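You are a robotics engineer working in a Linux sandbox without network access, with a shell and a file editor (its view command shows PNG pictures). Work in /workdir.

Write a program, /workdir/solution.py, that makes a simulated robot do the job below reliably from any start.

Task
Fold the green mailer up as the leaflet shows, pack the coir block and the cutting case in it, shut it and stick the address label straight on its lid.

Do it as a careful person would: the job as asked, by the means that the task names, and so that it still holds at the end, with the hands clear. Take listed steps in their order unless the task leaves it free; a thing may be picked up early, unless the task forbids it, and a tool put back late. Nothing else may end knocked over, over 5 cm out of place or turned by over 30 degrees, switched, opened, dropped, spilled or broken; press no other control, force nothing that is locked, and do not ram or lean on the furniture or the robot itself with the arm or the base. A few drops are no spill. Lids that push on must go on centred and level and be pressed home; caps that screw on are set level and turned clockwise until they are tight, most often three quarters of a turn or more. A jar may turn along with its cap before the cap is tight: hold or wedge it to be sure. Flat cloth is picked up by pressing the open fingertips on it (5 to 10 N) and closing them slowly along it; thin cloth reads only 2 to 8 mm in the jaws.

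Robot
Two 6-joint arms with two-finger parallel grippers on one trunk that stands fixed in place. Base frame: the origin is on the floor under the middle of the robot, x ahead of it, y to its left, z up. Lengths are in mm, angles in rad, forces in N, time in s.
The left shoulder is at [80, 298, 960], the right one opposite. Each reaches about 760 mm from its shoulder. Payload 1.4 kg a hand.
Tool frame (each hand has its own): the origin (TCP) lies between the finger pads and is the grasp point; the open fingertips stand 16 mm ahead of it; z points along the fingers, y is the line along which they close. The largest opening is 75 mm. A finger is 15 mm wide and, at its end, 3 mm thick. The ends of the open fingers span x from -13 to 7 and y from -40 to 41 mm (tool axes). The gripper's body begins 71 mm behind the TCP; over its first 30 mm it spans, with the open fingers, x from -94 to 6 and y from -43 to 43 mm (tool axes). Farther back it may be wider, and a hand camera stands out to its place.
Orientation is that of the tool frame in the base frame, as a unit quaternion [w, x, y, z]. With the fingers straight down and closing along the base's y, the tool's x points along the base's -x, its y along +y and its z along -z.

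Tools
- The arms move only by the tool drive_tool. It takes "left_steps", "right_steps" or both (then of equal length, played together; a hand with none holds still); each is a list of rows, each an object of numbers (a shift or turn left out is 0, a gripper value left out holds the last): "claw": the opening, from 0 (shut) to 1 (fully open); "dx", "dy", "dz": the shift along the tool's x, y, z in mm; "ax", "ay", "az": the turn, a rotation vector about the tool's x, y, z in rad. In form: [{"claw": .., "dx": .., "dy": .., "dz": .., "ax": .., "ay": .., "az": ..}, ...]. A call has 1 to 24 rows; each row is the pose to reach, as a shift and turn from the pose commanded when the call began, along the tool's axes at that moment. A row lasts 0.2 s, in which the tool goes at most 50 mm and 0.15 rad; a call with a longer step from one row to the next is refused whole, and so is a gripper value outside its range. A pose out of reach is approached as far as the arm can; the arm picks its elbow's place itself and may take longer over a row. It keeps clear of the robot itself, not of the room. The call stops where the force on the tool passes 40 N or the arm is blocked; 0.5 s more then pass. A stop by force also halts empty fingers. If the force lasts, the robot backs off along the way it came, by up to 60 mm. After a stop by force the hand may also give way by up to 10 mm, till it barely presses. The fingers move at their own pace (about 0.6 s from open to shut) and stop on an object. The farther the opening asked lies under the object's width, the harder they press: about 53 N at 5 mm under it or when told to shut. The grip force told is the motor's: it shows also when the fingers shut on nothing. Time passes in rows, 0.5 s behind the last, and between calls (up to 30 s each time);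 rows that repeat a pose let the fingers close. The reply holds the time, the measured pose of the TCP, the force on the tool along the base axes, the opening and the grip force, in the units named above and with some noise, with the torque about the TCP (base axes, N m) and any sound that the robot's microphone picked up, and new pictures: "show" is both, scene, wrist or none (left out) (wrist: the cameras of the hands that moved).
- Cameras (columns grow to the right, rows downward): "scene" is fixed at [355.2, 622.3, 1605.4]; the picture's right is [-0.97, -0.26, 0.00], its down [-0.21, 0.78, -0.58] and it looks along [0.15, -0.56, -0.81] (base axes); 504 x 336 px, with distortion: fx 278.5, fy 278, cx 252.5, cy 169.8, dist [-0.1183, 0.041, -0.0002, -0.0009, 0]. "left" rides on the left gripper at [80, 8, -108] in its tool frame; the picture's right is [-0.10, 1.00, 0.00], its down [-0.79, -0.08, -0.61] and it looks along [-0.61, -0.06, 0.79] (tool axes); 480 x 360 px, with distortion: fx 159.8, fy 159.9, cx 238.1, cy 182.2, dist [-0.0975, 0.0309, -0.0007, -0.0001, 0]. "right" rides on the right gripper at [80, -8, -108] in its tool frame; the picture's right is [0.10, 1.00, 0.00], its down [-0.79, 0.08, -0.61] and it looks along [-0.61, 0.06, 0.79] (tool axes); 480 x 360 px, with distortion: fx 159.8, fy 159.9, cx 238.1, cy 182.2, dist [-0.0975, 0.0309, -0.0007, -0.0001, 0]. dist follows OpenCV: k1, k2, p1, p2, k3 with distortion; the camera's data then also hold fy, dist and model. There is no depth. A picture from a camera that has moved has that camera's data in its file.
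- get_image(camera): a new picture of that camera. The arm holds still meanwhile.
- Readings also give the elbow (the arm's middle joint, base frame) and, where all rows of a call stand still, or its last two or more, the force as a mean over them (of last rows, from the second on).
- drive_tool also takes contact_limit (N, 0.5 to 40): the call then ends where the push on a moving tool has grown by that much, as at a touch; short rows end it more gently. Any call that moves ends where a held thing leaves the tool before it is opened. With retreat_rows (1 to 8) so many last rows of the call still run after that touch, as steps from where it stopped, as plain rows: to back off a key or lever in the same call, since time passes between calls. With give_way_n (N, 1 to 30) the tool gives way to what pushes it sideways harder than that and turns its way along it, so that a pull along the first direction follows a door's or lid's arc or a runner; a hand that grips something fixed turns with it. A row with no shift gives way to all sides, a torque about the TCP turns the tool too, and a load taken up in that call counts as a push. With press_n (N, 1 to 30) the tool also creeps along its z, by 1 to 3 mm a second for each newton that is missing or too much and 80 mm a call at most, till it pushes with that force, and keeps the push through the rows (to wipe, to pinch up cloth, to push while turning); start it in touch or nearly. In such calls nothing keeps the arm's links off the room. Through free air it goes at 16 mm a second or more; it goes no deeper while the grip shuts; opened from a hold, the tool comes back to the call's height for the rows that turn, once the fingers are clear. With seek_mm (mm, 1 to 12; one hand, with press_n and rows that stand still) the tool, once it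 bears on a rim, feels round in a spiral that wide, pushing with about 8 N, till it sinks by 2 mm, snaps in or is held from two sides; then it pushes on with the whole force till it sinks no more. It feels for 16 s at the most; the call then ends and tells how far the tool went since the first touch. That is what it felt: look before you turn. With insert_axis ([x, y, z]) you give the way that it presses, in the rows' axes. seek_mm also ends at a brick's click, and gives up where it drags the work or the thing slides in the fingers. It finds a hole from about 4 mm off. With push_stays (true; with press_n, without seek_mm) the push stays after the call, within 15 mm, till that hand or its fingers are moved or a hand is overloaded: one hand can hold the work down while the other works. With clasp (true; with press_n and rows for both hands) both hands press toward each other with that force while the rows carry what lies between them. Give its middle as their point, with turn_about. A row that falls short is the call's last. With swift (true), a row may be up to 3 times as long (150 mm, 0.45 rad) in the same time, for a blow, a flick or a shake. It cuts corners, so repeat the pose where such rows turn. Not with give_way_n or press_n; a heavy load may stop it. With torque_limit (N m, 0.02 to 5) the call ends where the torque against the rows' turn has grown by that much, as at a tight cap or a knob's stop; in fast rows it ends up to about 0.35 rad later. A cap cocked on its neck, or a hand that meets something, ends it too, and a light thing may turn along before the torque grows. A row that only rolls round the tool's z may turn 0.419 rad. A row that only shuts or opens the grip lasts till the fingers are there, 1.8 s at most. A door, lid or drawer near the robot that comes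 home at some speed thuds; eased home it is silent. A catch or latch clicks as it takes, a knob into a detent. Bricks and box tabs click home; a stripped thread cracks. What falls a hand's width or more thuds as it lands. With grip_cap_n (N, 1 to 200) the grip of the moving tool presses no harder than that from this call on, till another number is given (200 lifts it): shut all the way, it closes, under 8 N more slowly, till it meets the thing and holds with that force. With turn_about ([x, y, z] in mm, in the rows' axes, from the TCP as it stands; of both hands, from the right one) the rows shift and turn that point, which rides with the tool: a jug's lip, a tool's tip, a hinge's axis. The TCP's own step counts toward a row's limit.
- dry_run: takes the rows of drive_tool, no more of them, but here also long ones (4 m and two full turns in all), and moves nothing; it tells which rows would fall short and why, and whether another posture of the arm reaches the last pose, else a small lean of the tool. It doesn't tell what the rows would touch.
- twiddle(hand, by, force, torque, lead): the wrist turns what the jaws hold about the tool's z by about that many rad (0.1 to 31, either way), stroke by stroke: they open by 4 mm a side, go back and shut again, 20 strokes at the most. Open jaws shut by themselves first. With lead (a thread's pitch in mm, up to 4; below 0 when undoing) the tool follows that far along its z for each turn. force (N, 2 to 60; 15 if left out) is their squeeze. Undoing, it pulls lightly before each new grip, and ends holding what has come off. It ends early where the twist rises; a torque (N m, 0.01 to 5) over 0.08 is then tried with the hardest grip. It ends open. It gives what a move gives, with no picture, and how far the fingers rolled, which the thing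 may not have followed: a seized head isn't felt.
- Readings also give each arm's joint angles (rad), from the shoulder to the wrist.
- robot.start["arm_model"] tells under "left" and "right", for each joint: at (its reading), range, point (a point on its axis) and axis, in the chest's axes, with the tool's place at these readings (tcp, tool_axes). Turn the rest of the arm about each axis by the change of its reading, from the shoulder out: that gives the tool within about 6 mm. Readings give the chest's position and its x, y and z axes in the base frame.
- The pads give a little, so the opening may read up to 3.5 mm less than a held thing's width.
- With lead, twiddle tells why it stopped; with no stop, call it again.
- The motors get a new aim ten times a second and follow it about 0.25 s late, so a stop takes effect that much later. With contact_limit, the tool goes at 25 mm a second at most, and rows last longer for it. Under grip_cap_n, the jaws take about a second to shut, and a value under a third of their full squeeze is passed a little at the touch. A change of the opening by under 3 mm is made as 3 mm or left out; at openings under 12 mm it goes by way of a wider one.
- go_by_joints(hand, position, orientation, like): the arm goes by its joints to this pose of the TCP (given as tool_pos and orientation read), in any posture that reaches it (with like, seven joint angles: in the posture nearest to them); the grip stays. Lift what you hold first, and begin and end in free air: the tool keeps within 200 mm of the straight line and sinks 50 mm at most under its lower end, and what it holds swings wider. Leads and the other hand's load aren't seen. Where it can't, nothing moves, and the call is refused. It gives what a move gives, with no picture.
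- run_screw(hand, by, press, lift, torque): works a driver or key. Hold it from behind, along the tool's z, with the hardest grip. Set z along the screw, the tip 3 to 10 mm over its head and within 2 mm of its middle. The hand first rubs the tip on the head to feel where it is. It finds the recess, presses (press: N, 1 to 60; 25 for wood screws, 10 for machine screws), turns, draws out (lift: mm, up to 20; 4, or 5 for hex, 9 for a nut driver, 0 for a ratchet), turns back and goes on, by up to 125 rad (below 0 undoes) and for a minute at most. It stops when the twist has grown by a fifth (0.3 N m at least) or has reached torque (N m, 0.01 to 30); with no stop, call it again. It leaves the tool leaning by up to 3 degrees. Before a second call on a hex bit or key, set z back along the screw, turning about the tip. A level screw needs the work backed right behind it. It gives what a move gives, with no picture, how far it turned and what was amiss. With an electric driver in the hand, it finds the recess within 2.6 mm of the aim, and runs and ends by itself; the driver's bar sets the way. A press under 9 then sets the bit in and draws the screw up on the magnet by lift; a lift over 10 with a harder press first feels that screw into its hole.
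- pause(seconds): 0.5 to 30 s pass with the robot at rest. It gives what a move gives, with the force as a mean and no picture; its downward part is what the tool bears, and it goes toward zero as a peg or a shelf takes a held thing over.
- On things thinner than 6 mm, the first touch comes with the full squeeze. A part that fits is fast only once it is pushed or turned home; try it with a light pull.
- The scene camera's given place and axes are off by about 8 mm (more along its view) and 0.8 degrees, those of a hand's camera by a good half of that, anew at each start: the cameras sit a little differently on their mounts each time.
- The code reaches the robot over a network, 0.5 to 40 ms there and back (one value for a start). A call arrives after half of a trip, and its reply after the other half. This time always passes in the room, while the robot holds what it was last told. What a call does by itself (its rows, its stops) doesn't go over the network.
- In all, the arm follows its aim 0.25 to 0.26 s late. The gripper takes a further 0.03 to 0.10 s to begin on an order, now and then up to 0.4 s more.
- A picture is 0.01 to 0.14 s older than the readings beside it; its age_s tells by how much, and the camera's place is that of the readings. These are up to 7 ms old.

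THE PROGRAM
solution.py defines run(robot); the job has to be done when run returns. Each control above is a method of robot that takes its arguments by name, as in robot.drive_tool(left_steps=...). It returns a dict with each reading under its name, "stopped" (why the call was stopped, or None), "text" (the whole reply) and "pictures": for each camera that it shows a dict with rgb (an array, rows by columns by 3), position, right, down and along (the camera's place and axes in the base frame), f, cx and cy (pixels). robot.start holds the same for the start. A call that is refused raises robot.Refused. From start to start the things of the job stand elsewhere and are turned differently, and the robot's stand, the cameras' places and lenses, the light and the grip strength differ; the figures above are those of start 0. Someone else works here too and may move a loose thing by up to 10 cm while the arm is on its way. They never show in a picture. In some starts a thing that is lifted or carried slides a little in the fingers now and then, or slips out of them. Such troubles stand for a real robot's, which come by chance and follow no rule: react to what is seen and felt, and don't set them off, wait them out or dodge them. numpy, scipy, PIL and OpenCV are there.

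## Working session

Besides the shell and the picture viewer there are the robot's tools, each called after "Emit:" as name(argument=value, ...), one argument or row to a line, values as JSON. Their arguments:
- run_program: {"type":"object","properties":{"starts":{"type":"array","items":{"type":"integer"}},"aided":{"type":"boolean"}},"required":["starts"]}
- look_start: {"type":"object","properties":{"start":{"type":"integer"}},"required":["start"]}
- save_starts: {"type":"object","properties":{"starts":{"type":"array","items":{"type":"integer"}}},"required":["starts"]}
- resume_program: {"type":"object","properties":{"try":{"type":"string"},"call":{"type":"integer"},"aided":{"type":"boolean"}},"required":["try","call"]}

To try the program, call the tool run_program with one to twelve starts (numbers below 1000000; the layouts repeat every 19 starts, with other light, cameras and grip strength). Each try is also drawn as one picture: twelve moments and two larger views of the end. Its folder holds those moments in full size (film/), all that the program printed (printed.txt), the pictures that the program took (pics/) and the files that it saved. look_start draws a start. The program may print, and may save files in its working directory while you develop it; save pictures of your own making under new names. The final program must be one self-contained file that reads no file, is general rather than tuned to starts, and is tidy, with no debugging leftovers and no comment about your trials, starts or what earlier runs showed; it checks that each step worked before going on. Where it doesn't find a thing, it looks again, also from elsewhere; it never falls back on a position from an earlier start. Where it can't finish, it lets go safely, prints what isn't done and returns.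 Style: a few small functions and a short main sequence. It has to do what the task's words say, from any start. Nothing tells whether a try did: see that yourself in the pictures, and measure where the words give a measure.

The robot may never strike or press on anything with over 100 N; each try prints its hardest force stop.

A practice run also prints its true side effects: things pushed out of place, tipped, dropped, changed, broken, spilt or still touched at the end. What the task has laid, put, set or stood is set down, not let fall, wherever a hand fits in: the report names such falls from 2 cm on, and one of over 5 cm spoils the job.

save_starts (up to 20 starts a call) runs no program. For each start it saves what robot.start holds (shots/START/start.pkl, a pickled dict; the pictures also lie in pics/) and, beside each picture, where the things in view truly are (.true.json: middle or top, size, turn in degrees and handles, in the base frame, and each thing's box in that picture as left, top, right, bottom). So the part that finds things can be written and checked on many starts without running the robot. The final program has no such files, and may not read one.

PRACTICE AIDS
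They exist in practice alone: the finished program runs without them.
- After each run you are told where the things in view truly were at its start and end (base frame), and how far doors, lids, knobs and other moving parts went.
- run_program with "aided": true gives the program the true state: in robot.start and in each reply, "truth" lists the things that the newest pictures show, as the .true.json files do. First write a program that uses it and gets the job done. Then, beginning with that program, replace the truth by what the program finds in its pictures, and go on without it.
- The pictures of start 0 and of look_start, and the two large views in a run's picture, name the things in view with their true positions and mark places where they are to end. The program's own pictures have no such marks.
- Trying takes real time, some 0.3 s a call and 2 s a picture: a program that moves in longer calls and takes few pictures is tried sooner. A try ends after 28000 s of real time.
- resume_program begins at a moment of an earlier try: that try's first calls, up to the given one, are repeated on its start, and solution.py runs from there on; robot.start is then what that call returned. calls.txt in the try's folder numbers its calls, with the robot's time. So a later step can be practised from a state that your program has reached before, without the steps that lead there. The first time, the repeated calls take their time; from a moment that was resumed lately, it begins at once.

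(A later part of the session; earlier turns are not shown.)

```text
truly, at the start (base frame, mm): green mailer middle [405.0, 69.0, 736.0], turned -94.0 degrees; coir block middle [408.0, 389.0, 743.0], turned 51.0 degrees; green mailer inside top [409.0, 69.0, 738.0], turned -94.0 degrees; cutting case middle [583.0, 403.0, 743.0], turned 32.0 degrees; address label middle [457.0, -289.0, 810.0], turned -53.0 degrees; green mailer right front ear middle [317.0, -39.0, 736.0], turned to -0.0 degrees (shut 90.0, open 0.0); green mailer right outer wall middle [396.0, -56.0, 736.0], turned to -0.0 degrees (shut 90.0, open 0.0); green mailer right wall top middle [393.0, -89.0, 736.0], turned to -0.0 degrees (shut 90.0, open 0.0); green mailer front wall middle [325.0, 75.0, 736.0], turned to 0.0 degrees (shut 90.0, open 0.0); green mailer right inner wall middle [391.0, -121.0, 736.0], turned to -0.0 degrees (shut 90.0, open 0.0); green mailer left front ear middle [335.0, 190.0, 736.0], turned to -0.0 degrees (shut 90.0, open 0.0); green mailer left inner wall middle [420.0, 259.0, 736.0], turned to -0.0 degrees (shut 90.0, open 0.0); green mailer left wall top middle [418.0, 227.0, 736.0], turned to -0.0 degrees (shut 90.0, open 0.0); green mailer left outer wall middle [415.0, 194.0, 736.0], turned to -0.0 degrees (shut 90.0, open 0.0); green mailer right back ear middle [476.0, -52.0, 736.0], turned to 0.0 degrees (shut 90.0, open 0.0); green mailer back wall middle [486.0, 63.0, 736.0], turned to -0.0 degrees (shut 90.0, open 0.0)
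truly, at the end (base frame, mm): green mailer inside top [486.0, -43.0, 738.0], turned -87.0 degrees; address label middle [480.0, -43.0, 795.0], turned -85.0 degrees; label feeder middle [496.0, -260.0, 772.0], turned -53.0 degrees; green mailer right wall top middle [487.0, -135.0, 796.0], turned to 88.1 degrees (shut 90.0, open 0.0); green mailer right outer wall middle [488.0, -139.0, 766.0], turned to 89.5 degrees (shut 90.0, open 0.0); green mailer right inner wall middle [487.0, -132.0, 767.0], turned to 91.2 degrees (shut 90.0, open 0.0); green mailer right lid wing middle [488.0, -126.0, 772.0], turned to 93.8 degrees (shut 90.0, open 0.0); green mailer left wall top middle [477.0, 50.0, 796.0], turned to 85.3 degrees (shut 90.0, open 0.0); green mailer front wall middle [431.0, -46.0, 766.0], turned to 89.3 degrees (shut 90.0, open 0.0); green mailer tuck flap middle [434.0, -46.0, 765.0], turned to 88.1 degrees (shut 90.0, open 0.0); green mailer lid middle [483.0, -43.0, 793.0], turned to 91.5 degrees (shut 90.0, open 0.0); green mailer left outer wall middle [477.0, 53.0, 766.0], turned to 89.5 degrees (shut 90.0, open 0.0); green mailer left inner wall middle [477.0, 46.0, 767.0], turned to 94.0 degrees (shut 90.0, open 0.0); green mailer left lid wing middle [479.0, 37.0, 772.0], turned to 103.3 degrees (shut 90.0, open 0.0)
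truly, parts that move: green mailer right front ear turns from 90 (shut) to 0 (open) degrees: -0 at the start, -32.5 to 152.1 on the way, 89.4 at the end; green mailer right outer wall turns from 90 (shut) to 0 (open) degrees: -0 at the start, -0 to 90.4 on the way, 89.5 at the end; green mailer right wall top turns from 90 (shut) to 0 (open) degrees: -0 at the start, -0 to 98.7 on the way, 88.1 at the end; green mailer front wall turns from 90 (shut) to 0 (open) degrees: 0 at the start, 0 to 149.8 on the way, 89.3 at the end; green mailer right inner wall turns from 90 (shut) to 0 (open) degrees: -0 at the start, -0 to 110.1 on the way, 91.2 at the end; green mailer left front ear turns from 90 (shut) to 0 (open) degrees: -0 at the start, -32.5 to 154.6 on the way, 89.8 at the end; green mailer left inner wall turns from 90 (shut) to 0 (open) degrees: -0 at the start, -3.8 to 111.2 on the way, 94 at the end; green mailer left wall top turns from 90 (shut) to 0 (open) degrees: -0 at the start, -5 to 99.2 on the way, 85.3 at the end

start 50: the program ran to its end; ended at 601 s after 296 calls; force stops 0; side effects: none; picture: runs/105_start50/film.png
truly, at the start (base frame, mm): green mailer middle [511.0, 2.0, 736.0], turned 100.0 degrees; coir block middle [403.0, 390.0, 743.0], turned -118.0 degrees; green mailer inside top [507.0, 1.0, 738.0], turned 100.0 degrees; cutting case middle [617.0, 352.0, 743.0], turned 128.0 degrees; address label middle [502.0, -316.0, 810.0], turned -115.0 degrees; green mailer left lid wing middle [371.0, -131.0, 736.0], turned to 0.0 degrees (shut 90.0, open 0.0); green mailer tuck flap middle [278.0, -40.0, 736.0], turned to -0.0 degrees (shut 90.0, open 0.0); green mailer lid middle [353.0, -26.0, 736.0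], turned to -0.0 degrees (shut 90.0, open 0.0); green mailer right lid wing middle [334.0, 78.0, 736.0], turned to 0.0 degrees (shut 90.0, open 0.0); green mailer left back ear middle [453.0, -125.0, 736.0], turned to 0.0 degrees (shut 90.0, open 0.0); green mailer back wall middle [431.0, -12.0, 736.0], turned to -0.0 degrees (shut 90.0, open 0.0); green mailer right back ear middle [412.0, 101.0, 736.0], turned to 0.0 degrees (shut 90.0, open 0.0); green mailer right inner wall middle [477.0, 189.0, 736.0], turned to -0.0 degrees (shut 90.0, open 0.0); green mailer right wall top middle [483.0, 158.0, 736.0], turned to -0.0 degrees (shut 90.0, open 0.0); green mailer left outer wall middle [533.0, -122.0, 736.0], turned to -0.0 degrees (shut 90.0, open 0.0); green mailer right outer wall middle [489.0, 125.0, 736.0], turned to -0.0 degrees (shut 90.0, open 0.0)
truly, at the end (base frame, mm): green mailer middle [374.0, 130.0, 736.0], turned -65.0 degrees; coir block middle [384.0, 495.0, 743.0], turned -90.0 degrees; green mailer inside top [378.0, 132.0, 738.0], turned -65.0 degrees; cutting case middle [473.0, 488.0, 743.0], turned -91.0 degrees; address label middle [502.0, -316.0, 810.0], turned -115.0 degrees; green mailer left lid wing middle [422.0, 270.0, 823.0], turned to 0.8 degrees (shut 90.0, open 0.0); green mailer left inner wall middle [293.0, 302.0, 736.0], turned to -0.5 degrees (shut 90.0, open 0.0); green mailer left back ear middle [391.0, 266.0, 754.0], turned to -0.0 degrees (shut 90.0, open 0.0); green mailer left wall top middle [306.0, 273.0, 737.0], turned to -0.3 degrees (shut 90.0, open 0.0); green mailer tuck flap middle [476.0, 179.0, 898.0], turned to 0.0 degrees (shut 90.0, open 0.0); green mailer left outer wall middle [320.0, 244.0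, 737.0], turned to 0.3 degrees (shut 90.0, open 0.0); green mailer left front ear middle [272.0, 209.0, 764.0], turned to -12.1 degrees (shut 90.0, open 0.0); green mailer lid middle [468.0, 175.0, 823.0], turned to 44.6 degrees (shut 90.0, open 0.0); label feeder middle [546.0, -336.0, 772.0], turned -115.0 degrees; green mailer back wall middle [442.0, 162.0, 755.0], turned to 38.7 degrees (shut 90.0, open 0.0); green mailer front wall middle [326.0, 107.0, 766.0], turned to 85.3 degrees (shut 90.0, open 0.0)
truly, parts that move: green mailer left lid wing turns from 90 (shut) to 0 (open) degrees: 0 at the start, 0 to 0.9 on the way, 0.8 at the end; green mailer tuck flap turns from 90 (shut) to 0 (open) degrees: -0 at the start, -14.9 to 5.3 on the way, 0 at the end; green mailer lid turns from 90 (shut) to 0 (open) degrees: -0 at the start, -0.1 to 80.1 on the way, 44.6 at the end; green mailer right lid wing turns from 90 (shut) to 0 (open) degrees: 0 at the start, 0 to 1.2 on the way, 1.2 at the end; green mailer left back ear turns from 90 (shut) to 0 (open) degrees: 0 at the start, 0 to 0 on the way, -0 at the end; green mailer back wall turns from 90 (shut) to 0 (open) degrees: -0 at the start, -0 to 84 on the way, 38.7 at the end; green mailer right back ear turns from 90 (shut) to 0 (open) degrees: 0 at the start, 0 to 0.9 on the way, 0.8 at the end; green mailer right inner wall turns from 90 (shut) to 0 (open) degrees: -0 at the start, -0 to 0.2 on the way, 0.2 at the end
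fold_right_ears: the mailer was not seen
fold_right_ears: the mailer was not seen
fold_right_ears: the mailer was not seen
fold_right_ears: the mailer was not seen
fold_right_ears: the mailer was not seen
GAVE UP fold_right_ears

start 53: the program ran to its end; ended at 813 s after 392 calls; force stops 0; side effects: none; picture: runs/105_start53/film.png
truly, at the start (base frame, mm): green mailer middle [359.0, 78.0, 736.0], turned -86.0 degrees; coir block middle [344.0, 369.0, 743.0], turned 162.0 degrees; green mailer inside top [363.0, 78.0, 738.0], turned -86.0 degrees; cutting case middle [474.0, 422.0, 743.0], turned -11.0 degrees; address label middle [342.0, -303.0, 810.0], turned -108.0 degrees; green mailer left inner wall middle [345.0, 268.0, 736.0], turned to -0.0 degrees (shut 90.0, open 0.0); green mailer left wall top middle [347.0, 236.0, 736.0], turned to -0.0 degrees (shut 90.0, open 0.0); green mailer left outer wall middle [350.0, 203.0, 736.0], turned to -0.0 degrees (shut 90.0, open 0.0); green mailer left back ear middle [430.0, 199.0, 736.0], turned to 0.0 degrees (shut 90.0, open 0.0); green mailer left front ear middle [271.0, 187.0, 736.0], turned to -0.0 degrees (shut 90.0, open 0.0); green mailer right front ear middle [288.0, -42.0, 736.0], turned to -0.0 degrees (shut 90.0, open 0.0); green mailer right outer wall middle [368.0, -47.0, 736.0], turned to -0.0 degrees (shut 90.0, open 0.0); green mailer front wall middle [278.0, 72.0, 736.0], turned to 0.0 degrees (shut 90.0, open 0.0); green mailer right wall top middle [371.0, -80.0, 736.0], turned to -0.0 degrees (shut 90.0, open 0.0); green mailer left lid wing middle [511.0, 196.0, 736.0], turned to 0.0 degrees (shut 90.0, open 0.0); green mailer right inner wall middle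 [373.0, -112.0, 736.0], turned to -0.0 degrees (shut 90.0, open 0.0)
truly, at the end (base frame, mm): green mailer inside top [482.0, -27.0, 738.0], turned -84.0 degrees; address label middle [475.0, -31.0, 795.0], turned -83.0 degrees; label feeder middle [387.0, -318.0, 772.0], turned -108.0 degrees; green mailer right wall top middle [488.0, -119.0, 796.0], turned to 89.1 degrees (shut 90.0, open 0.0); green mailer right outer wall middle [489.0, -123.0, 766.0], turned to 89.5 degrees (shut 90.0, open 0.0); green mailer right inner wall middle [488.0, -116.0, 767.0], turned to 90.2 degrees (shut 90.0, open 0.0); green mailer right lid wing middle [488.0, -110.0, 772.0], turned to 92.9 degrees (shut 90.0, open 0.0); green mailer left wall top middle [469.0, 65.0, 796.0], turned to 83.3 degrees (shut 90.0, open 0.0); green mailer left front ear middle [440.0, 62.0, 765.0], turned to 89.4 degrees (shut 90.0, open 0.0); green mailer left outer wall middle [468.0, 68.0, 766.0], turned to 89.6 degrees (shut 90.0, open 0.0); green mailer left inner wall middle [469.0, 61.0, 768.0], turned to 95.9 degrees (shut 90.0, open 0.0); green mailer front wall middle [427.0, -33.0, 766.0], turned to 89.3 degrees (shut 90.0, open 0.0); green mailer tuck flap middle [430.0, -32.0, 765.0], turned to 88.1 degrees (shut 90.0, open 0.0); green mailer lid middle [479.0, -27.0, 793.0], turned to 91.5 degrees (shut 90.0, open 0.0)
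truly, parts that move: green mailer left inner wall turns from 90 (shut) to 0 (open) degrees: -0 at the start, -2.5 to 109.5 on the way, 95.9 at the end; green mailer left wall top turns from 90 (shut) to 0 (open) degrees: -0 at the start, -4.9 to 99.2 on the way, 83.3 at the end; green mailer left outer wall turns from 90 (shut) to 0 (open) degrees: -0 at the start, -6.7 to 90.4 on the way, 89.6 at the end; green mailer left back ear turns from 90 (shut) to 0 (open) degrees: 0 at the start, -6 to 152.4 on the way, 89.5 at the end; green mailer left front ear turns from 90 (shut) to 0 (open) degrees: -0 at the start, -29.1 to 155 on the way, 89.4 at the end; green mailer right front ear turns from 90 (shut) to 0 (open) degrees: -0 at the start, -29.1 to 152.6 on the way, 89.4 at the end; green mailer right outer wall turns from 90 (shut) to 0 (open) degrees: -0 at the start, -0.4 to 90.4 on the way, 89.5 at the end; green mailer front wall turns from 90 (shut) to 0 (open) degrees: 0 at the start, 0 to 148.9 on the way, 89.3 at the end

start 55: the program ran to its end; ended at 646 s after 337 calls; force stops 0; side effects: none; picture: runs/105_start55/film.png
truly, at the start (base frame, mm): green mailer middle [429.0, -65.0, 736.0], turned -75.0 degrees; coir block middle [443.0, 331.0, 743.0], turned 31.0 degrees; green mailer inside top [433.0, -64.0, 738.0], turned -75.0 degrees; cutting case middle [530.0, 200.0, 743.0], turned -46.0 degrees; address label middle [409.0, -416.0, 810.0], turned -103.0 degrees; green mailer left inner wall middle [379.0, 119.0, 736.0], turned to -0.0 degrees (shut 90.0, open 0.0); green mailer left wall top middle [388.0, 88.0, 736.0], turned to -0.0 degrees (shut 90.0, open 0.0); green mailer front wall middle [351.0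, -86.0, 736.0], turned to 0.0 degrees (shut 90.0, open 0.0); green mailer left front ear middle [322.0, 25.0, 736.0], turned to -0.0 degrees (shut 90.0, open 0.0); green mailer left outer wall middle [396.0, 56.0, 736.0], turned to -0.0 degrees (shut 90.0, open 0.0); green mailer right front ear middle [382.0, -197.0, 736.0], turned to -0.0 degrees (shut 90.0, open 0.0); green mailer left back ear middle [476.0, 67.0, 736.0], turned to 0.0 degrees (shut 90.0, open 0.0); green mailer right outer wall middle [462.0, -186.0, 736.0], turned to -0.0 degrees (shut 90.0, open 0.0); green mailer right wall top middle [470.0, -218.0, 736.0], turned to -0.0 degrees (shut 90.0, open 0.0); green mailer right inner wall middle [479.0, -249.0, 736.0], turned to -0.0 degrees (shut 90.0, open 0.0); green mailer back wall middle [507.0, -44.0, 736.0], turned to -0.0 degrees (shut 90.0, open 0.0)
truly, at the end (base frame, mm): green mailer middle [329.0, 115.0, 736.0], turned -52.0 degrees; coir block middle [470.0, 453.0, 743.0], turned -89.0 degrees; green mailer inside top [332.0, 117.0, 738.0], turned -52.0 degrees; cutting case middle [375.0, 455.0, 743.0], turned 91.0 degrees; address label middle [409.0, -416.0, 810.0], turned -103.0 degrees; green mailer left lid wing middle [315.0, 239.0, 845.0], turned to 1.1 degrees (shut 90.0, open 0.0); label feeder middle [456.0, -427.0, 772.0], turned -103.0 degrees; green mailer tuck flap middle [387.0, 160.0, 920.0], turned to -1.0 degrees (shut 90.0, open 0.0); green mailer left back ear middle [303.0, 240.0, 764.0], turned to -1.1 degrees (shut 90.0, open 0.0); green mailer lid middle [381.0, 156.0, 844.0], turned to 4.7 degrees (shut 90.0, open 0.0); green mailer left inner wall middle [211.0, 264.0, 737.0], turned to -0.1 degrees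 (shut 90.0, open 0.0); green mailer left outer wall middle [251.0, 213.0, 737.0], turned to 0.0 degrees (shut 90.0, open 0.0); green mailer back wall middle [373.0, 150.0, 766.0], turned to 80.2 degrees (shut 90.0, open 0.0); green mailer left front ear middle [213.0, 169.0, 764.0], turned to -11.8 degrees (shut 90.0, open 0.0); green mailer right lid wing middle [446.0, 72.0, 845.0], turned to 1.2 degrees (shut 90.0, open 0.0); green mailer front wall middle [287.0, 82.0, 766.0], turned to 86.0 degrees (shut 90.0, open 0.0)
truly, parts that move: green mailer left inner wall turns from 90 (shut) to 0 (open) degrees: -0 at the start, -2.5 to -0 on the way, -0.1 at the end; green mailer left wall top turns from 90 (shut) to 0 (open) degrees: -0 at the start, -4.4 to 0.1 on the way, 0.1 at the end; green mailer front wall turns from 90 (shut) to 0 (open) degrees: 0 at the start, 0 to 148.9 on the way, 86 at the end; green mailer left front ear turns from 90 (shut) to 0 (open) degrees: -0 at the start, -28.5 to -0 on the way, -11.8 at the end; green mailer left outer wall turns from 90 (shut) to 0 (open) degrees: -0 at the start, -5.6 to 1.4 on the way, 0 at the end; green mailer right front ear turns from 90 (shut) to 0 (open) degrees: -0 at the start, -28.5 to 150 on the way, 86.4 at the end; green mailer left back ear turns from 90 (shut) to 0 (open) degrees: 0 at the start, -6.6 to 0 on the way, -1.1 at the end; green mailer right outer wall turns from 90 (shut) to 0 (open) degrees: -0 at the start, -0.6 to 8.2 on the way, -0 at the end
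fold_right_side: the right side panel did not come up
fold_right_side: the right side panel did not come up
fold_right_side: the right side panel did not come up
fold_right_side: the right side panel did not come up
fold_right_side: the right side panel did not come up
GAVE UP fold_right_side

start 60: the program ran to its end; ended at 595 s after 288 calls; force stops 0; side effects: none; picture: runs/105_start60/film.png
truly, at the start (base frame, mm): green mailer middle [493.0, 11.0, 736.0], turned -86.0 degrees; coir block middle [382.0, 246.0, 743.0], turned 113.0 degrees; green mailer inside top [497.0, 12.0, 738.0], turned -86.0 degrees; cutting case middle [548.0, 414.0, 743.0], turned -24.0 degrees; address label middle [489.0, -334.0, 810.0], turned -73.0 degrees; green mailer right front ear middle [422.0, -109.0, 736.0], turned to -0.0 degrees (shut 90.0, open 0.0); green mailer left front ear middle [405.0, 120.0, 736.0], turned to -0.0 degrees (shut 90.0, open 0.0); green mailer front wall middle [412.0, 5.0, 736.0], turned to 0.0 degrees (shut 90.0, open 0.0); green mailer left wall top middle [481.0, 169.0, 736.0], turned to -0.0 degrees (shut 90.0, open 0.0); green mailer left inner wall middle [479.0, 201.0, 736.0], turned to -0.0 degrees (shut 90.0, open 0.0); green mailer left outer wall middle [483.0, 136.0, 736.0], turned to -0.0 degrees (shut 90.0, open 0.0); green mailer right outer wall middle [502.0, -114.0, 736.0], turned to -0.0 degrees (shut 90.0, open 0.0); green mailer right wall top middle [504.0, -147.0, 736.0], turned to -0.0 degrees (shut 90.0, open 0.0); green mailer right inner wall middle [507.0, -179.0, 736.0], turned to -0.0 degrees (shut 90.0, open 0.0); green mailer left back ear middle [563.0, 132.0, 736.0], turned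 to 0.0 degrees (shut 90.0, open 0.0); green mailer right back ear middle [580.0, -97.0, 736.0], turned to 0.0 degrees (shut 90.0, open 0.0)
truly, at the end (base frame, mm): green mailer middle [391.0, 136.0, 736.0], turned -65.0 degrees; coir block middle [371.0, 504.0, 743.0], turned -90.0 degrees; green mailer inside top [395.0, 137.0, 738.0], turned -65.0 degrees; cutting case middle [468.0, 502.0, 743.0], turned 91.0 degrees; address label middle [489.0, -334.0, 810.0], turned -73.0 degrees; green mailer left lid wing middle [430.0, 270.0, 833.0], turned to 1.0 degrees (shut 90.0, open 0.0); green mailer left inner wall middle [311.0, 308.0, 737.0], turned to -0.2 degrees (shut 90.0, open 0.0); green mailer left back ear middle [406.0, 269.0, 758.0], turned to -0.1 degrees (shut 90.0, open 0.0); green mailer tuck flap middle [481.0, 177.0, 908.0], turned to -2.5 degrees (shut 90.0, open 0.0); green mailer left outer wall middle [339.0, 249.0, 737.0], turned to 0.2 degrees (shut 90.0, open 0.0); green mailer left front ear middle [290.0, 215.0, 764.0], turned to -13.8 degrees (shut 90.0, open 0.0); label feeder middle [535.0, -320.0, 772.0], turned -73.0 degrees; green mailer lid middle [475.0, 174.0, 833.0], turned to 34.2 degrees (shut 90.0, open 0.0); green mailer back wall middle [455.0, 165.0, 760.0], turned to 51.6 degrees (shut 90.0, open 0.0); green mailer front wall middle [343.0, 113.0, 766.0], turned to 85.9 degrees (shut 90.0, open 0.0); green mailer right lid wing middle [519.0, 78.0, 833.0], turned to 1.2 degrees (shut 90.0, open 0.0)
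truly, parts that move: green mailer right front ear turns from 90 (shut) to 0 (open) degrees: -0 at the start, -32.3 to 0.1 on the way, -13.8 at the end; green mailer left front ear turns from 90 (shut) to 0 (open) degrees: -0 at the start, -32.3 to -0 on the way, -13.8 at the end; green mailer front wall turns from 90 (shut) to 0 (open) degrees: 0 at the start, 0 to 149.7 on the way, 85.9 at the end; green mailer left wall top turns from 90 (shut) to 0 (open) degrees: -0 at the start, -3.6 to 0.1 on the way, -0.2 at the end; green mailer left inner wall turns from 90 (shut) to 0 (open) degrees: -0 at the start, -2 to 0.1 on the way, -0.2 at the end; green mailer left outer wall turns from 90 (shut) to 0 (open) degrees: -0 at the start, -5.2 to 2 on the way, 0.2 at the end; green mailer right outer wall turns from 90 (shut) to 0 (open) degrees: -0 at the start, -0 to 8.5 on the way, 0.6 at the end; green mailer right wall top turns from 90 (shut) to 0 (open) degrees: -0 at the start, -0 to 0.3 on the way, 0.3 at the end
fold_right_ears: the mailer was not seen
fold_right_ears: the mailer was not seen
fold_right_ears: the mailer was not seen
fold_right_ears: the mailer was not seen
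fold_right_ears: the mailer was not seen
GAVE UP fold_right_ears

start 62: the program ran to its end; ended at 877 s after 437 calls; force stops 0; side effects: none; picture: runs/105_start62/film.png
truly, at the start (base frame, mm): green mailer middle [384.0, 103.0, 736.0], turned -84.0 degrees; coir block middle [635.0, 342.0, 743.0], turned -144.0 degrees; green mailer inside top [388.0, 103.0, 738.0], turned -84.0 degrees; cutting case middle [537.0, 347.0, 743.0], turned 96.0 degrees; address label middle [350.0, -298.0, 810.0], turned -76.0 degrees; green mailer right front ear middle [317.0, -20.0, 736.0], turned to -0.0 degrees (shut 90.0, open 0.0); green mailer left wall top middle [367.0, 260.0, 736.0], turned to -0.0 degrees (shut 90.0, open 0.0); green mailer left inner wall middle [364.0, 292.0, 736.0], turned to -0.0 degrees (shut 90.0, open 0.0); green mailer left outer wall middle [371.0, 228.0, 736.0], turned to -0.0 degrees (shut 90.0, open 0.0); green mailer left front ear middle [293.0, 209.0, 736.0], turned to -0.0 degrees (shut 90.0, open 0.0); green mailer right outer wall middle [398.0, -22.0, 736.0], turned to -0.0 degrees (shut 90.0, open 0.0); green mailer left back ear middle [451.0, 226.0, 736.0], turned to 0.0 degrees (shut 90.0, open 0.0); green mailer right wall top middle [401.0, -54.0, 736.0], turned to -0.0 degrees (shut 90.0, open 0.0); green mailer front wall middle [304.0, 94.0, 736.0], turned to 0.0 degrees (shut 90.0, open 0.0); green mailer right inner wall middle [405.0, -86.0, 736.0], turned to -0.0 degrees (shut 90.0, open 0.0); green mailer back wall middle [465.0, 112.0, 736.0], turned to -0.0 degrees (shut 90.0, open 0.0)
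truly, at the end (base frame, mm): green mailer inside top [495.0, -61.0, 738.0], turned -92.0 degrees; address label middle [493.0, -63.0, 795.0], turned -88.0 degrees; label feeder middle [397.0, -287.0, 772.0], turned -76.0 degrees; green mailer right wall top middle [488.0, -153.0, 796.0], turned to 85.9 degrees (shut 90.0, open 0.0); green mailer right front ear middle [459.0, -152.0, 765.0], turned to 89.4 degrees (shut 90.0, open 0.0); green mailer right outer wall middle [488.0, -157.0, 766.0], turned to 89.5 degrees (shut 90.0, open 0.0); green mailer right inner wall middle [489.0, -149.0, 767.0], turned to 93.4 degrees (shut 90.0, open 0.0); green mailer right lid wing middle [490.0, -145.0, 772.0], turned to 89.8 degrees (shut 90.0, open 0.0); green mailer front wall middle [440.0, -59.0, 766.0], turned to 89.3 degrees (shut 90.0, open 0.0); green mailer tuck flap middle [443.0, -59.0, 765.0], turned to 88.1 degrees (shut 90.0, open 0.0); green mailer lid middle [492.0, -61.0, 793.0], turned to 91.5 degrees (shut 90.0, open 0.0); green mailer left wall top middle [494.0, 32.0, 796.0], turned to 89.2 degrees (shut 90.0, open 0.0)
truly, parts that move: green mailer right front ear turns from 90 (shut) to 0 (open) degrees: -0 at the start, -29.9 to 150.1 on the way, 89.4 at the end; green mailer left wall top turns from 90 (shut) to 0 (open) degrees: -0 at the start, -2.5 to 98.7 on the way, 89.2 at the end; green mailer left inner wall turns from 90 (shut) to 0 (open) degrees: -0 at the start, -1.3 to 109.7 on the way, 90.1 at the end; green mailer left outer wall turns from 90 (shut) to 0 (open) degrees: -0 at the start, -4.4 to 90.4 on the way, 89.5 at the end; green mailer left front ear turns from 90 (shut) to 0 (open) degrees: -0 at the start, -29.9 to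 155 on the way, 89.4 at the end; green mailer right outer wall turns from 90 (shut) to 0 (open) degrees: -0 at the start, -0 to 90.4 on the way, 89.5 at the end; green mailer left back ear turns from 90 (shut) to 0 (open) degrees: 0 at the start, -5.8 to 156.7 on the way, 89.5 at the end; green mailer right wall top turns from 90 (shut) to 0 (open) degrees: -0 at the start, -0 to 99 on the way, 85.9 at the end
fold_wings: the lid is not in the left hand
smooth_label: no free way for the right arm
```

```bash
cd /workdir; for s in 50 60; do ./lg 105_start$s '===== fold_back' zzz 26 | grep -v -E 'withdraw|release' | cut -c1-200; done
```

```text
===== fold_back call 162 425s
166 LOOK fold_back r 0.95/138 [444  54   1] 65.4 tilt [ 0.2 -0. ] err [2.3 5.1] -0.3 floor:17/? back:17/16 Lfear:-12/-12 Rfear:-12/-12
168 press r [  8 -50   3] d [-2  5 -5] 
170 LOOK take_flap l 0.94/134 [442  55   4] 66.0 tilt [-0.4  0.4] err [1.4 8.1] 0.3 back:16/16 Lfear:-12/-12 Rfear:-14/-12
172 take_flap l [225  50  50] d [ 2 -5  3] 
173 pinch l [225  50  50] d [ 0 -3  1] w 2.0 
174 fold_back l [ 45  50 181] d [2 0 0] w 2.0 
175 lift_off r [  8 -50  23] d [-3  4 -8] 
176 fold_back r [ -90 -110  110] d [-3 -1 -3] 
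178 fold_back l [-98  50 102] d [ 1  0 -2] w 2.0 
180 fold_back l [ 55  50 181] d [-1  7 -7] w 2.0 
===== fold_right_ears call 180 499s
   spot fold_right_ears<run [425. 140.] 24 edge 336
181 carry l [145  50 182] d [ 2  2 -4] w 2.0 
182 fold_right_ears l [ 55  50 181] d [ -1   7 -17] w 2.0 
   searched 0.56 99 -> 0.63 114
184 LOOK fold_right_ears r 0.63/114 [390 149 -10] 23.7 tilt [1.8 0.4] err [15.3 22.6] -1.1 back:71/40 lid:11/49 flap:3/-1 Lfear:-12/? Rfear:-14/-12
185 set_back l [ 67  50 181] d [  1   7 -15] w 2.0 
   searched 0.28 17 -> 0.2 17
   searched 0.16 17 -> 0.23 21
TROUBLE the mailer was not seen fold_right_ears:1484 fold_ears:1456 fold_ear:1300 look:738
===== fold_back call 142 373s
146 LOOK fold_back r 0.87/136 [468  33   1] 65.4 tilt [-0.2 -0. ] err [-1.  -0.4] -0.8 floor:12/? back:12/11 Lfear:-11/-14 Rfear:-15/-14
148 press r [  8 -50   3] d [-2  3 -3] 
150 LOOK take_flap l 0.94/134 [467  32  -1] 66.0 tilt [ 0.1 -0.3] err [-1.2 -0.5] -0.2 back:11/12 Lfear:-11/-14 Rfear:-15/-14
152 take_flap l [228  50  35] d [-2 -1  0] 
153 pinch l [228  50  35] d [ 2 -5  0] w 2.2 
154 fold_back l [ 45  50 181] d [ 3 -5  5] w 2.2 
155 lift_off r [  8 -50  23] d [ -4   5 -10] 
156 fold_back r [ -90 -110  110] d [-2  0 -5] 
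158 fold_back l [-98  50 102] d [-7 -2  3] w 2.2 
160 fold_back l [ 55  50 181] d [ 4 -2  2] w 1.9 
===== fold_right_ears call 160 451s
   spot fold_right_ears<run [425. 140.] 24 edge 285
161 carry l [156  84 181] d [ 2 -1  1] w 1.9 
162 fold_right_ears l [ 55  50 181] d [ 2  0 -3] w 2.2 
   searched 0.62 119 -> 0.77 149
164 LOOK fold_right_ears r 0.77/149 [407 144  -6] 23.3 tilt [ 1.2 -0.5] err [5.1 2. ] -1.0 back:74/56 lid:13/39 flap:2/-6 Lfear:-11/? Rfear:-15/-14
165 set_back l [ 67  50 181] d [ 7  2 -5] w 2.2 
   searched 0.64 54 -> 0.43 32
167 LOOK fold_ear r 0.64/54 [406 140  -5] 24.4 tilt [1.  0.5] err [ 4.8 -2.4] 0.1 back:73/53 lid:13/41 flap:1/-8 Lfear:-11/? Rfear:-15/?
168 fold_ear r [  76 -127    9] d [ 3 -4  2] 
169 fold_ear r [ 35 -60  21] d [ -6 -38 -10] 
171 fold_ear r [  26 -138   94] d [ 1 -1 -2] 
   searched 0.11 15 -> 0.37 67
   searched 0.09 16 -> 0.21 59
TROUBLE the mailer was not seen fold_right_ears:1484 fold_ears:1456 fold_ear:1300 look:738
```

```bash
cd /workdir; for s in 46 55; do ./lg 105_start$s '===== fold_right_side' zzz 22 | grep -v -E 'withdraw|release' | cut -c1-220; done; sed -n 1,175p src/8_sides.py
```

```text
===== fold_right_side call 164 531s
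165 set_back l [ 48  50 181] d [2 1 1] w 2.1 
167 LOOK roll_side r 0.92/212 [325 205   0] 32.5 tilt [ 0.6 -1. ] err [0.8 4.1] -0.2 lid:3/6 Lfear:-12/?
168 raise_side l [ 48  76 213] d [ 1  5 -4] w 2.1 
169 raise_side r [  -5 -200   10] d [-1  1 -3] 
170 raise_side l [ 48  50 181] d [5 1 3] w 2.1 
171 raise_side l [ 48  50 181] d [5 2 2] w 2.1 
172 LOOK raise_side r 0.84/157 [323 209   2] 32.7 tilt [1.1 0. ] err [-2.9  3.3] -0.0 lid:4/5 Lfear:-12/? Router:6/6 Rtop:4/5 Rinner:4/5
173 set_back l [ 48  50 181] d [5 2 2] w 2.1 
174 raise_side r [  -5 -109  107] d [-3 10  1] 
175 raise_side r [  5 -93  83] d [-14   8 -15] 
176 raise_side r [ 26 -88  55] d [-20  -7 -24] 
   options 0.90/109 0.92/153
177 LOOK roll_side r 0.92/153 [325 208   3] 32.4 tilt [ 0.5 -0.5] err [0.6 5.1] -0.4 lid:5/7 Lfear:-12/? Rtop:25/26 Rinner:4/-1
TROUBLE the right side panel did not come up fold_right_side:1491 fold_side:1467 roll_side:1407
   options 0.96/171 0.97/172 0.97/171 0.78/109 0.84/114
===== fold_right_side call 184 566s
185 set_back l [ 48  50 181] d [ 2  3 -1] w 2.0 
187 LOOK roll_side r 0.93/210 [386 122   0] 24.7 tilt [ 0.3 -1.4] err [ 3.1 -2. ] -0.1 lid:2/6 Lfear:-13/?
188 raise_side l [ 48  76 213] d [ 3  2 -1] w 2.0 
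189 raise_side r [  -5 -200   10] d [-2  1 -3] 
190 raise_side l [ 48  50 181] d [3 2 1] w 2.0 
191 raise_side l [ 48  50 181] d [ 4  3 -1] w 2.0 
192 LOOK raise_side r 0.86/164 [383 122   3] 24.4 tilt [ 0.6 -0.1] err [-1.8 -3.9] 0.2 lid:4/5 Lfear:-12/? Router:3/8 Rtop:4/6 Rinner:4/5
193 set_back l [ 48  50 181] d [3 3 0] w 2.0 
194 raise_side r [  -5 -109  107] d [-2  9  2] 
195 raise_side r [  5 -93  83] d [-14   8 -14] 
196 raise_side r [ 26 -88  55] d [-20  -5 -22] 
   options 0.77/101 0.91/134
197 LOOK roll_side r 0.91/134 [382 119   4] 24.5 tilt [ 0.3 -0.5] err [ 2.9 -2.7] -0.3 lid:5/8 Lfear:-12/? Rtop:27/26
TROUBLE the right side panel did not come up fold_right_side:1491 fold_side:1467 roll_side:1407
   options 0.95/189 0.95/189 0.95/189 0.80/131 0.85/135
# ---------------------------------------------------------------- ears and side walls

def on_ear(arm, end, wall, angle, r=38, up=0, off=5, force=0):
    """The shut fingertips behind an ear of the front wall (end -1) or the back wall (end 1)."""
    s, (along, inward) = arm.side, swing(end * X, wall)
    ear, normal = s * Y * cos(angle) + inward * sin(angle), inward * cos(angle) - s * Y * sin(angle)
    leans = ((-35, -22, -21), (32, 32, 22), (55, 68, 80)) if end > 0 else ((-35, -12, 0), (25, 30, 28), (60, 70, 75))
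    lean_u, lean_v, roll = (np.interp(angle, (0, 90, 150), values) for values in leans)
    return Way(vec(51.5 * end, 92.4 * s, 1.5 + up) + 14 * along + r * ear - off * normal,
               aim(lean_u, lean_v * s, roll * s), 0, force * normal)


def fold_ear(rig, arm, wall):
    """Sweep an ear far into the box, so that it springs back to square."""
    end, name = 1 if wall == 'back' else -1, f'{arm.name} {wall} ear'
    rig.travel(arm, on_ear(arm, end, rig.angles[wall], -12, 100, 90, 14))
    rig.look(arm)
    way = partial(on_ear, arm, end, rig.angles[wall])
    rig.go(arm, way(-12, 60, 15, 14), way(-12, off=14))
    rig.go(arm, *[way(angle, force=2 if angle < 30 else 1.2) for angle in (0, 25, 50, 70, 90, 110, 130, 152 + 2 * end)], step=10)
    rig.pause(4)
    rig.go(arm, way(125, force=1), way(100), way(80), way(80, up=70, off=40), step=12)
    rig.bend({name: 88})


def before_front(arm, angle, up=0, **more):
    along, inward = swing(-X, angle)
    return Way(vec(-51.5, 55 * arm.side, 1.5 + up) + 40 * along - 5 * inward, aim(-30, 20 * arm.side, -90 * arm.side), **more)


def seat_front(rig, arm):
    """Push the front wall upright."""
    rig.travel(arm, before_front(arm, 50, 70, gap=0))
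    rig.go(arm, before_front(arm, 55), before_front(arm, 91, push=1.5 * X), step=8)
    rig.go(arm, before_front(arm, 60), before_front(arm, 60, 70), step=10)


def side_tool(arm, angle):
    return turn(X, -arm.side * np.interp(angle, (0, 90, 150), (48, 25, 0)))


def beside(arm, v, z):
    return Way(vec(-5, v * arm.side, z), side_tool(arm, 0) @ aim(-30), gap=0)


def under_side(arm, angle):
    """The shut fingertips under the end of a side panel, which stands at an angle."""
    along, inward = swing(arm.side * Y, angle)
    p = vec(-5, 95.7 * arm.side, 1.5) + 106 * along - (4 + 17 * np.tan(np.radians(max(47 - angle, 0)))) * inward
    return Way(p, side_tool(arm, angle) @ aim(-30), push=1.6 * inward)


def fork(arm, angle, outside=118):
    """One finger leads the inner wall over to an angle, while the other keeps outside the outer wall."""
    s, (along, inward) = arm.side, swing(arm.side * Y, angle)
    finger = vec(np.interp(angle, (130, 190), (-5, 26)), 94 * s, 62) + 37 * along - 3 * inward
    gap = min(np.interp(angle, (195, 230, 255), (118, 106, 100)), outside) - finger[1] * s if angle > 180 else 60
    R = side_tool(arm, angle) @ aim(-np.interp(angle, (130, 190), (30, 44)))
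    return Way(finger + s * R[:, 1] * gap / 2, R, gap,
               np.interp(angle, (90, 150), (2, 3.5)) * (inward if angle < 180 else -Z * cos(angle - 180)))


def astride(arm, z, u=26, lean=44, **more):
    """The jaws astride a side wall."""
    return Way(vec(u, 92 * arm.side, z), aim(-lean), **more)


def tilted_up(holder, hold):
    """The holding hand's waypoint that lifts the far side panel off the table."""
    pivot, R = 100 * holder.side * Y, turn(X, -8 * holder.side)
    return Way(pivot + R @ (hold.p - pivot) + (26 if holder.holds == 'flap' else 8) * Z, R @ hold.R)


def set_back(rig, angle):
    """Lead the held flap so that it stands at an angle to the floor as the right hand sees it."""
    left = rig.left
    left.frame = flat(*rig.right.frame.p[:2], left.frame.yaw)
    left.frame.p += left.frame.R[:, 1] * (left.here().p[1] - on_flap(angle).p[1])
    rig.go(left, on_flap(angle, push=-7 * Z), step=6)
    rig.bend({'back': angle - 3})


def check_seat(holder):
    if holder.lag[2] > 10:
        raise Trouble(f'the {holder.holds} has slid in the {holder.name} hand')


def raise_side(rig, arm):
    """Get a fingertip under the flat side panel, stand it up and lead its end in over the ears."""
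    holder, side = rig.other(arm), arm.name + ' '
    hold = holder.here()
    rig.go(holder, Way(push=-Z), tilted_up(holder, hold))
    rig.go(arm, beside(arm, 245, 12), beside(arm, 200, 10), step=12)
    rig.go(holder, hold, step=10)
    check_seat(holder)
    rig.go(holder, Way(push=-8 * Z))
    rig.bend({side + 'outer': 7, side + 'top': 4, side + 'inner': 4}, 4)
    rig.look(arm)
    if holder.holds == 'flap':
        set_back(rig, 91)
    rig.go(arm, *[under_side(arm, angle) for angle in (12, 25, 40, 55, 70, 85)], step=12)
    rig.go(arm, *[fork(arm, angle) for angle in (92, 110, 130, 150)], step=8)
    rig.go(arm, *[fork(arm, angle) for angle in (165, 180, 195)], step=8)


def raise_curled_side(rig, arm):
    """Stand up a side panel that has been rolled before: the outer finger pushes, the inner one passes over it."""
    R = turn(X, -35 * arm.side) @ aim(-40)
    ways = [Way(vec(15, v * arm.side, z) - 33 * arm.side * R[:, 1], R, 66) for v, z in ((185, 90), (175, 35), (135, 35), (103, 45))]
    rig.travel(arm, ways[0])
    rig.go(arm, *ways[1:], fork(arm, 195, 98), step=8)


def roll_side(rig, arm):
    """Raise a side panel and roll it over the ears."""
    side = arm.name + ' '
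    rig.travel(arm, beside(arm, 250, 60))
    rig.look(arm)
    curled = rig.angles[side + 'outer'] > 20
    (raise_curled_side if curled else raise_side)(rig, arm)
    rig.bend({side + 'outer': 86, side + 'top': 75, side + 'inner': 35}, 15)
    rig.look(arm, dict.fromkeys((side + 'outer', side + 'top', side + 'inner'), 0))
    if rig.angles[side + 'outer'] < 60:
        raise Trouble(f'the {side}side panel did not come up')
    rig.go(arm, *[fork(arm, angle, 98 if curled else 118) for angle in (210, 225, 240)], step=8)
    rig.bend({side + part: 90 for part in ('outer', 'top', 'inner')}, 1)


def lock_side(rig, arm):
    """Pinch the side wall, lifting its tab over the floor, and press its top down till the tab clicks in."""
    rig.heard = ''
    for rise in (8, 12, 6, 15):
        rig.go(arm, Way(vec(26, 90 * arm.side, 22), aim(-44), gap=28), step=8, grip_cap_n=200)
        rig.go(arm, *[astride(arm, 22 + rise * share, gap=gap, push=2 * Z) for share, gap in ((.4, 20), (.8, 14), (1, 10), (1, 0))])
        if not 7 < arm.width < 35:
            break
        if arm.width > 11:
            continue
        rig.go(arm, Way(), Way(), grip_cap_n=4)
        rig.go(arm, astride(arm, 11), step=4)
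        arm.lever = vec(6, 0, -77)
        with suppress(Trouble):
            for force in (5, 10, 15):
                rig.go(arm, Way(push=-force * Z))
        with suppress(Trouble):
            rig.go(arm, Way(push=-3 * Z, gap=24), Way(), grip_cap_n=200)
        arm.lever = NIL
        rig.go(arm, astride(arm, 25, 20, gap=24))
        if 'click' in rig.heard:
            return
    raise Trouble(f'the {arm.name} side wall did not click')


def on_wall(arm, **more):
    return astride(arm, 30, -5, 36, **more)


def side_work(arm):
    return ([on_ear(arm, end, 85, angle) for end in (-1, 1) for angle in (0, 90, 150)]
            + [beside(arm, 250, 12), under_side(arm, 45), under_side(arm, 88), fork(arm, 150), fork(arm, 195), astride(arm, 11)])


def take_wall(rig, arm):
    if arm.holds != 'wall':
        rig.travel(arm, behind(on_wall(arm), 70, gap=36))
        rig.look(arm)
        rig.go(arm, behind(on_wall(arm), 55), on_wall(arm), step=15)
        pinch(rig, arm, 'wall', 8.6)


def fold_ears(rig, arm):
    for wall in ('back', 'front'):
        fold_ear(rig, arm, wall)
    if arm is rig.right:
        seat_front(rig, arm)
```

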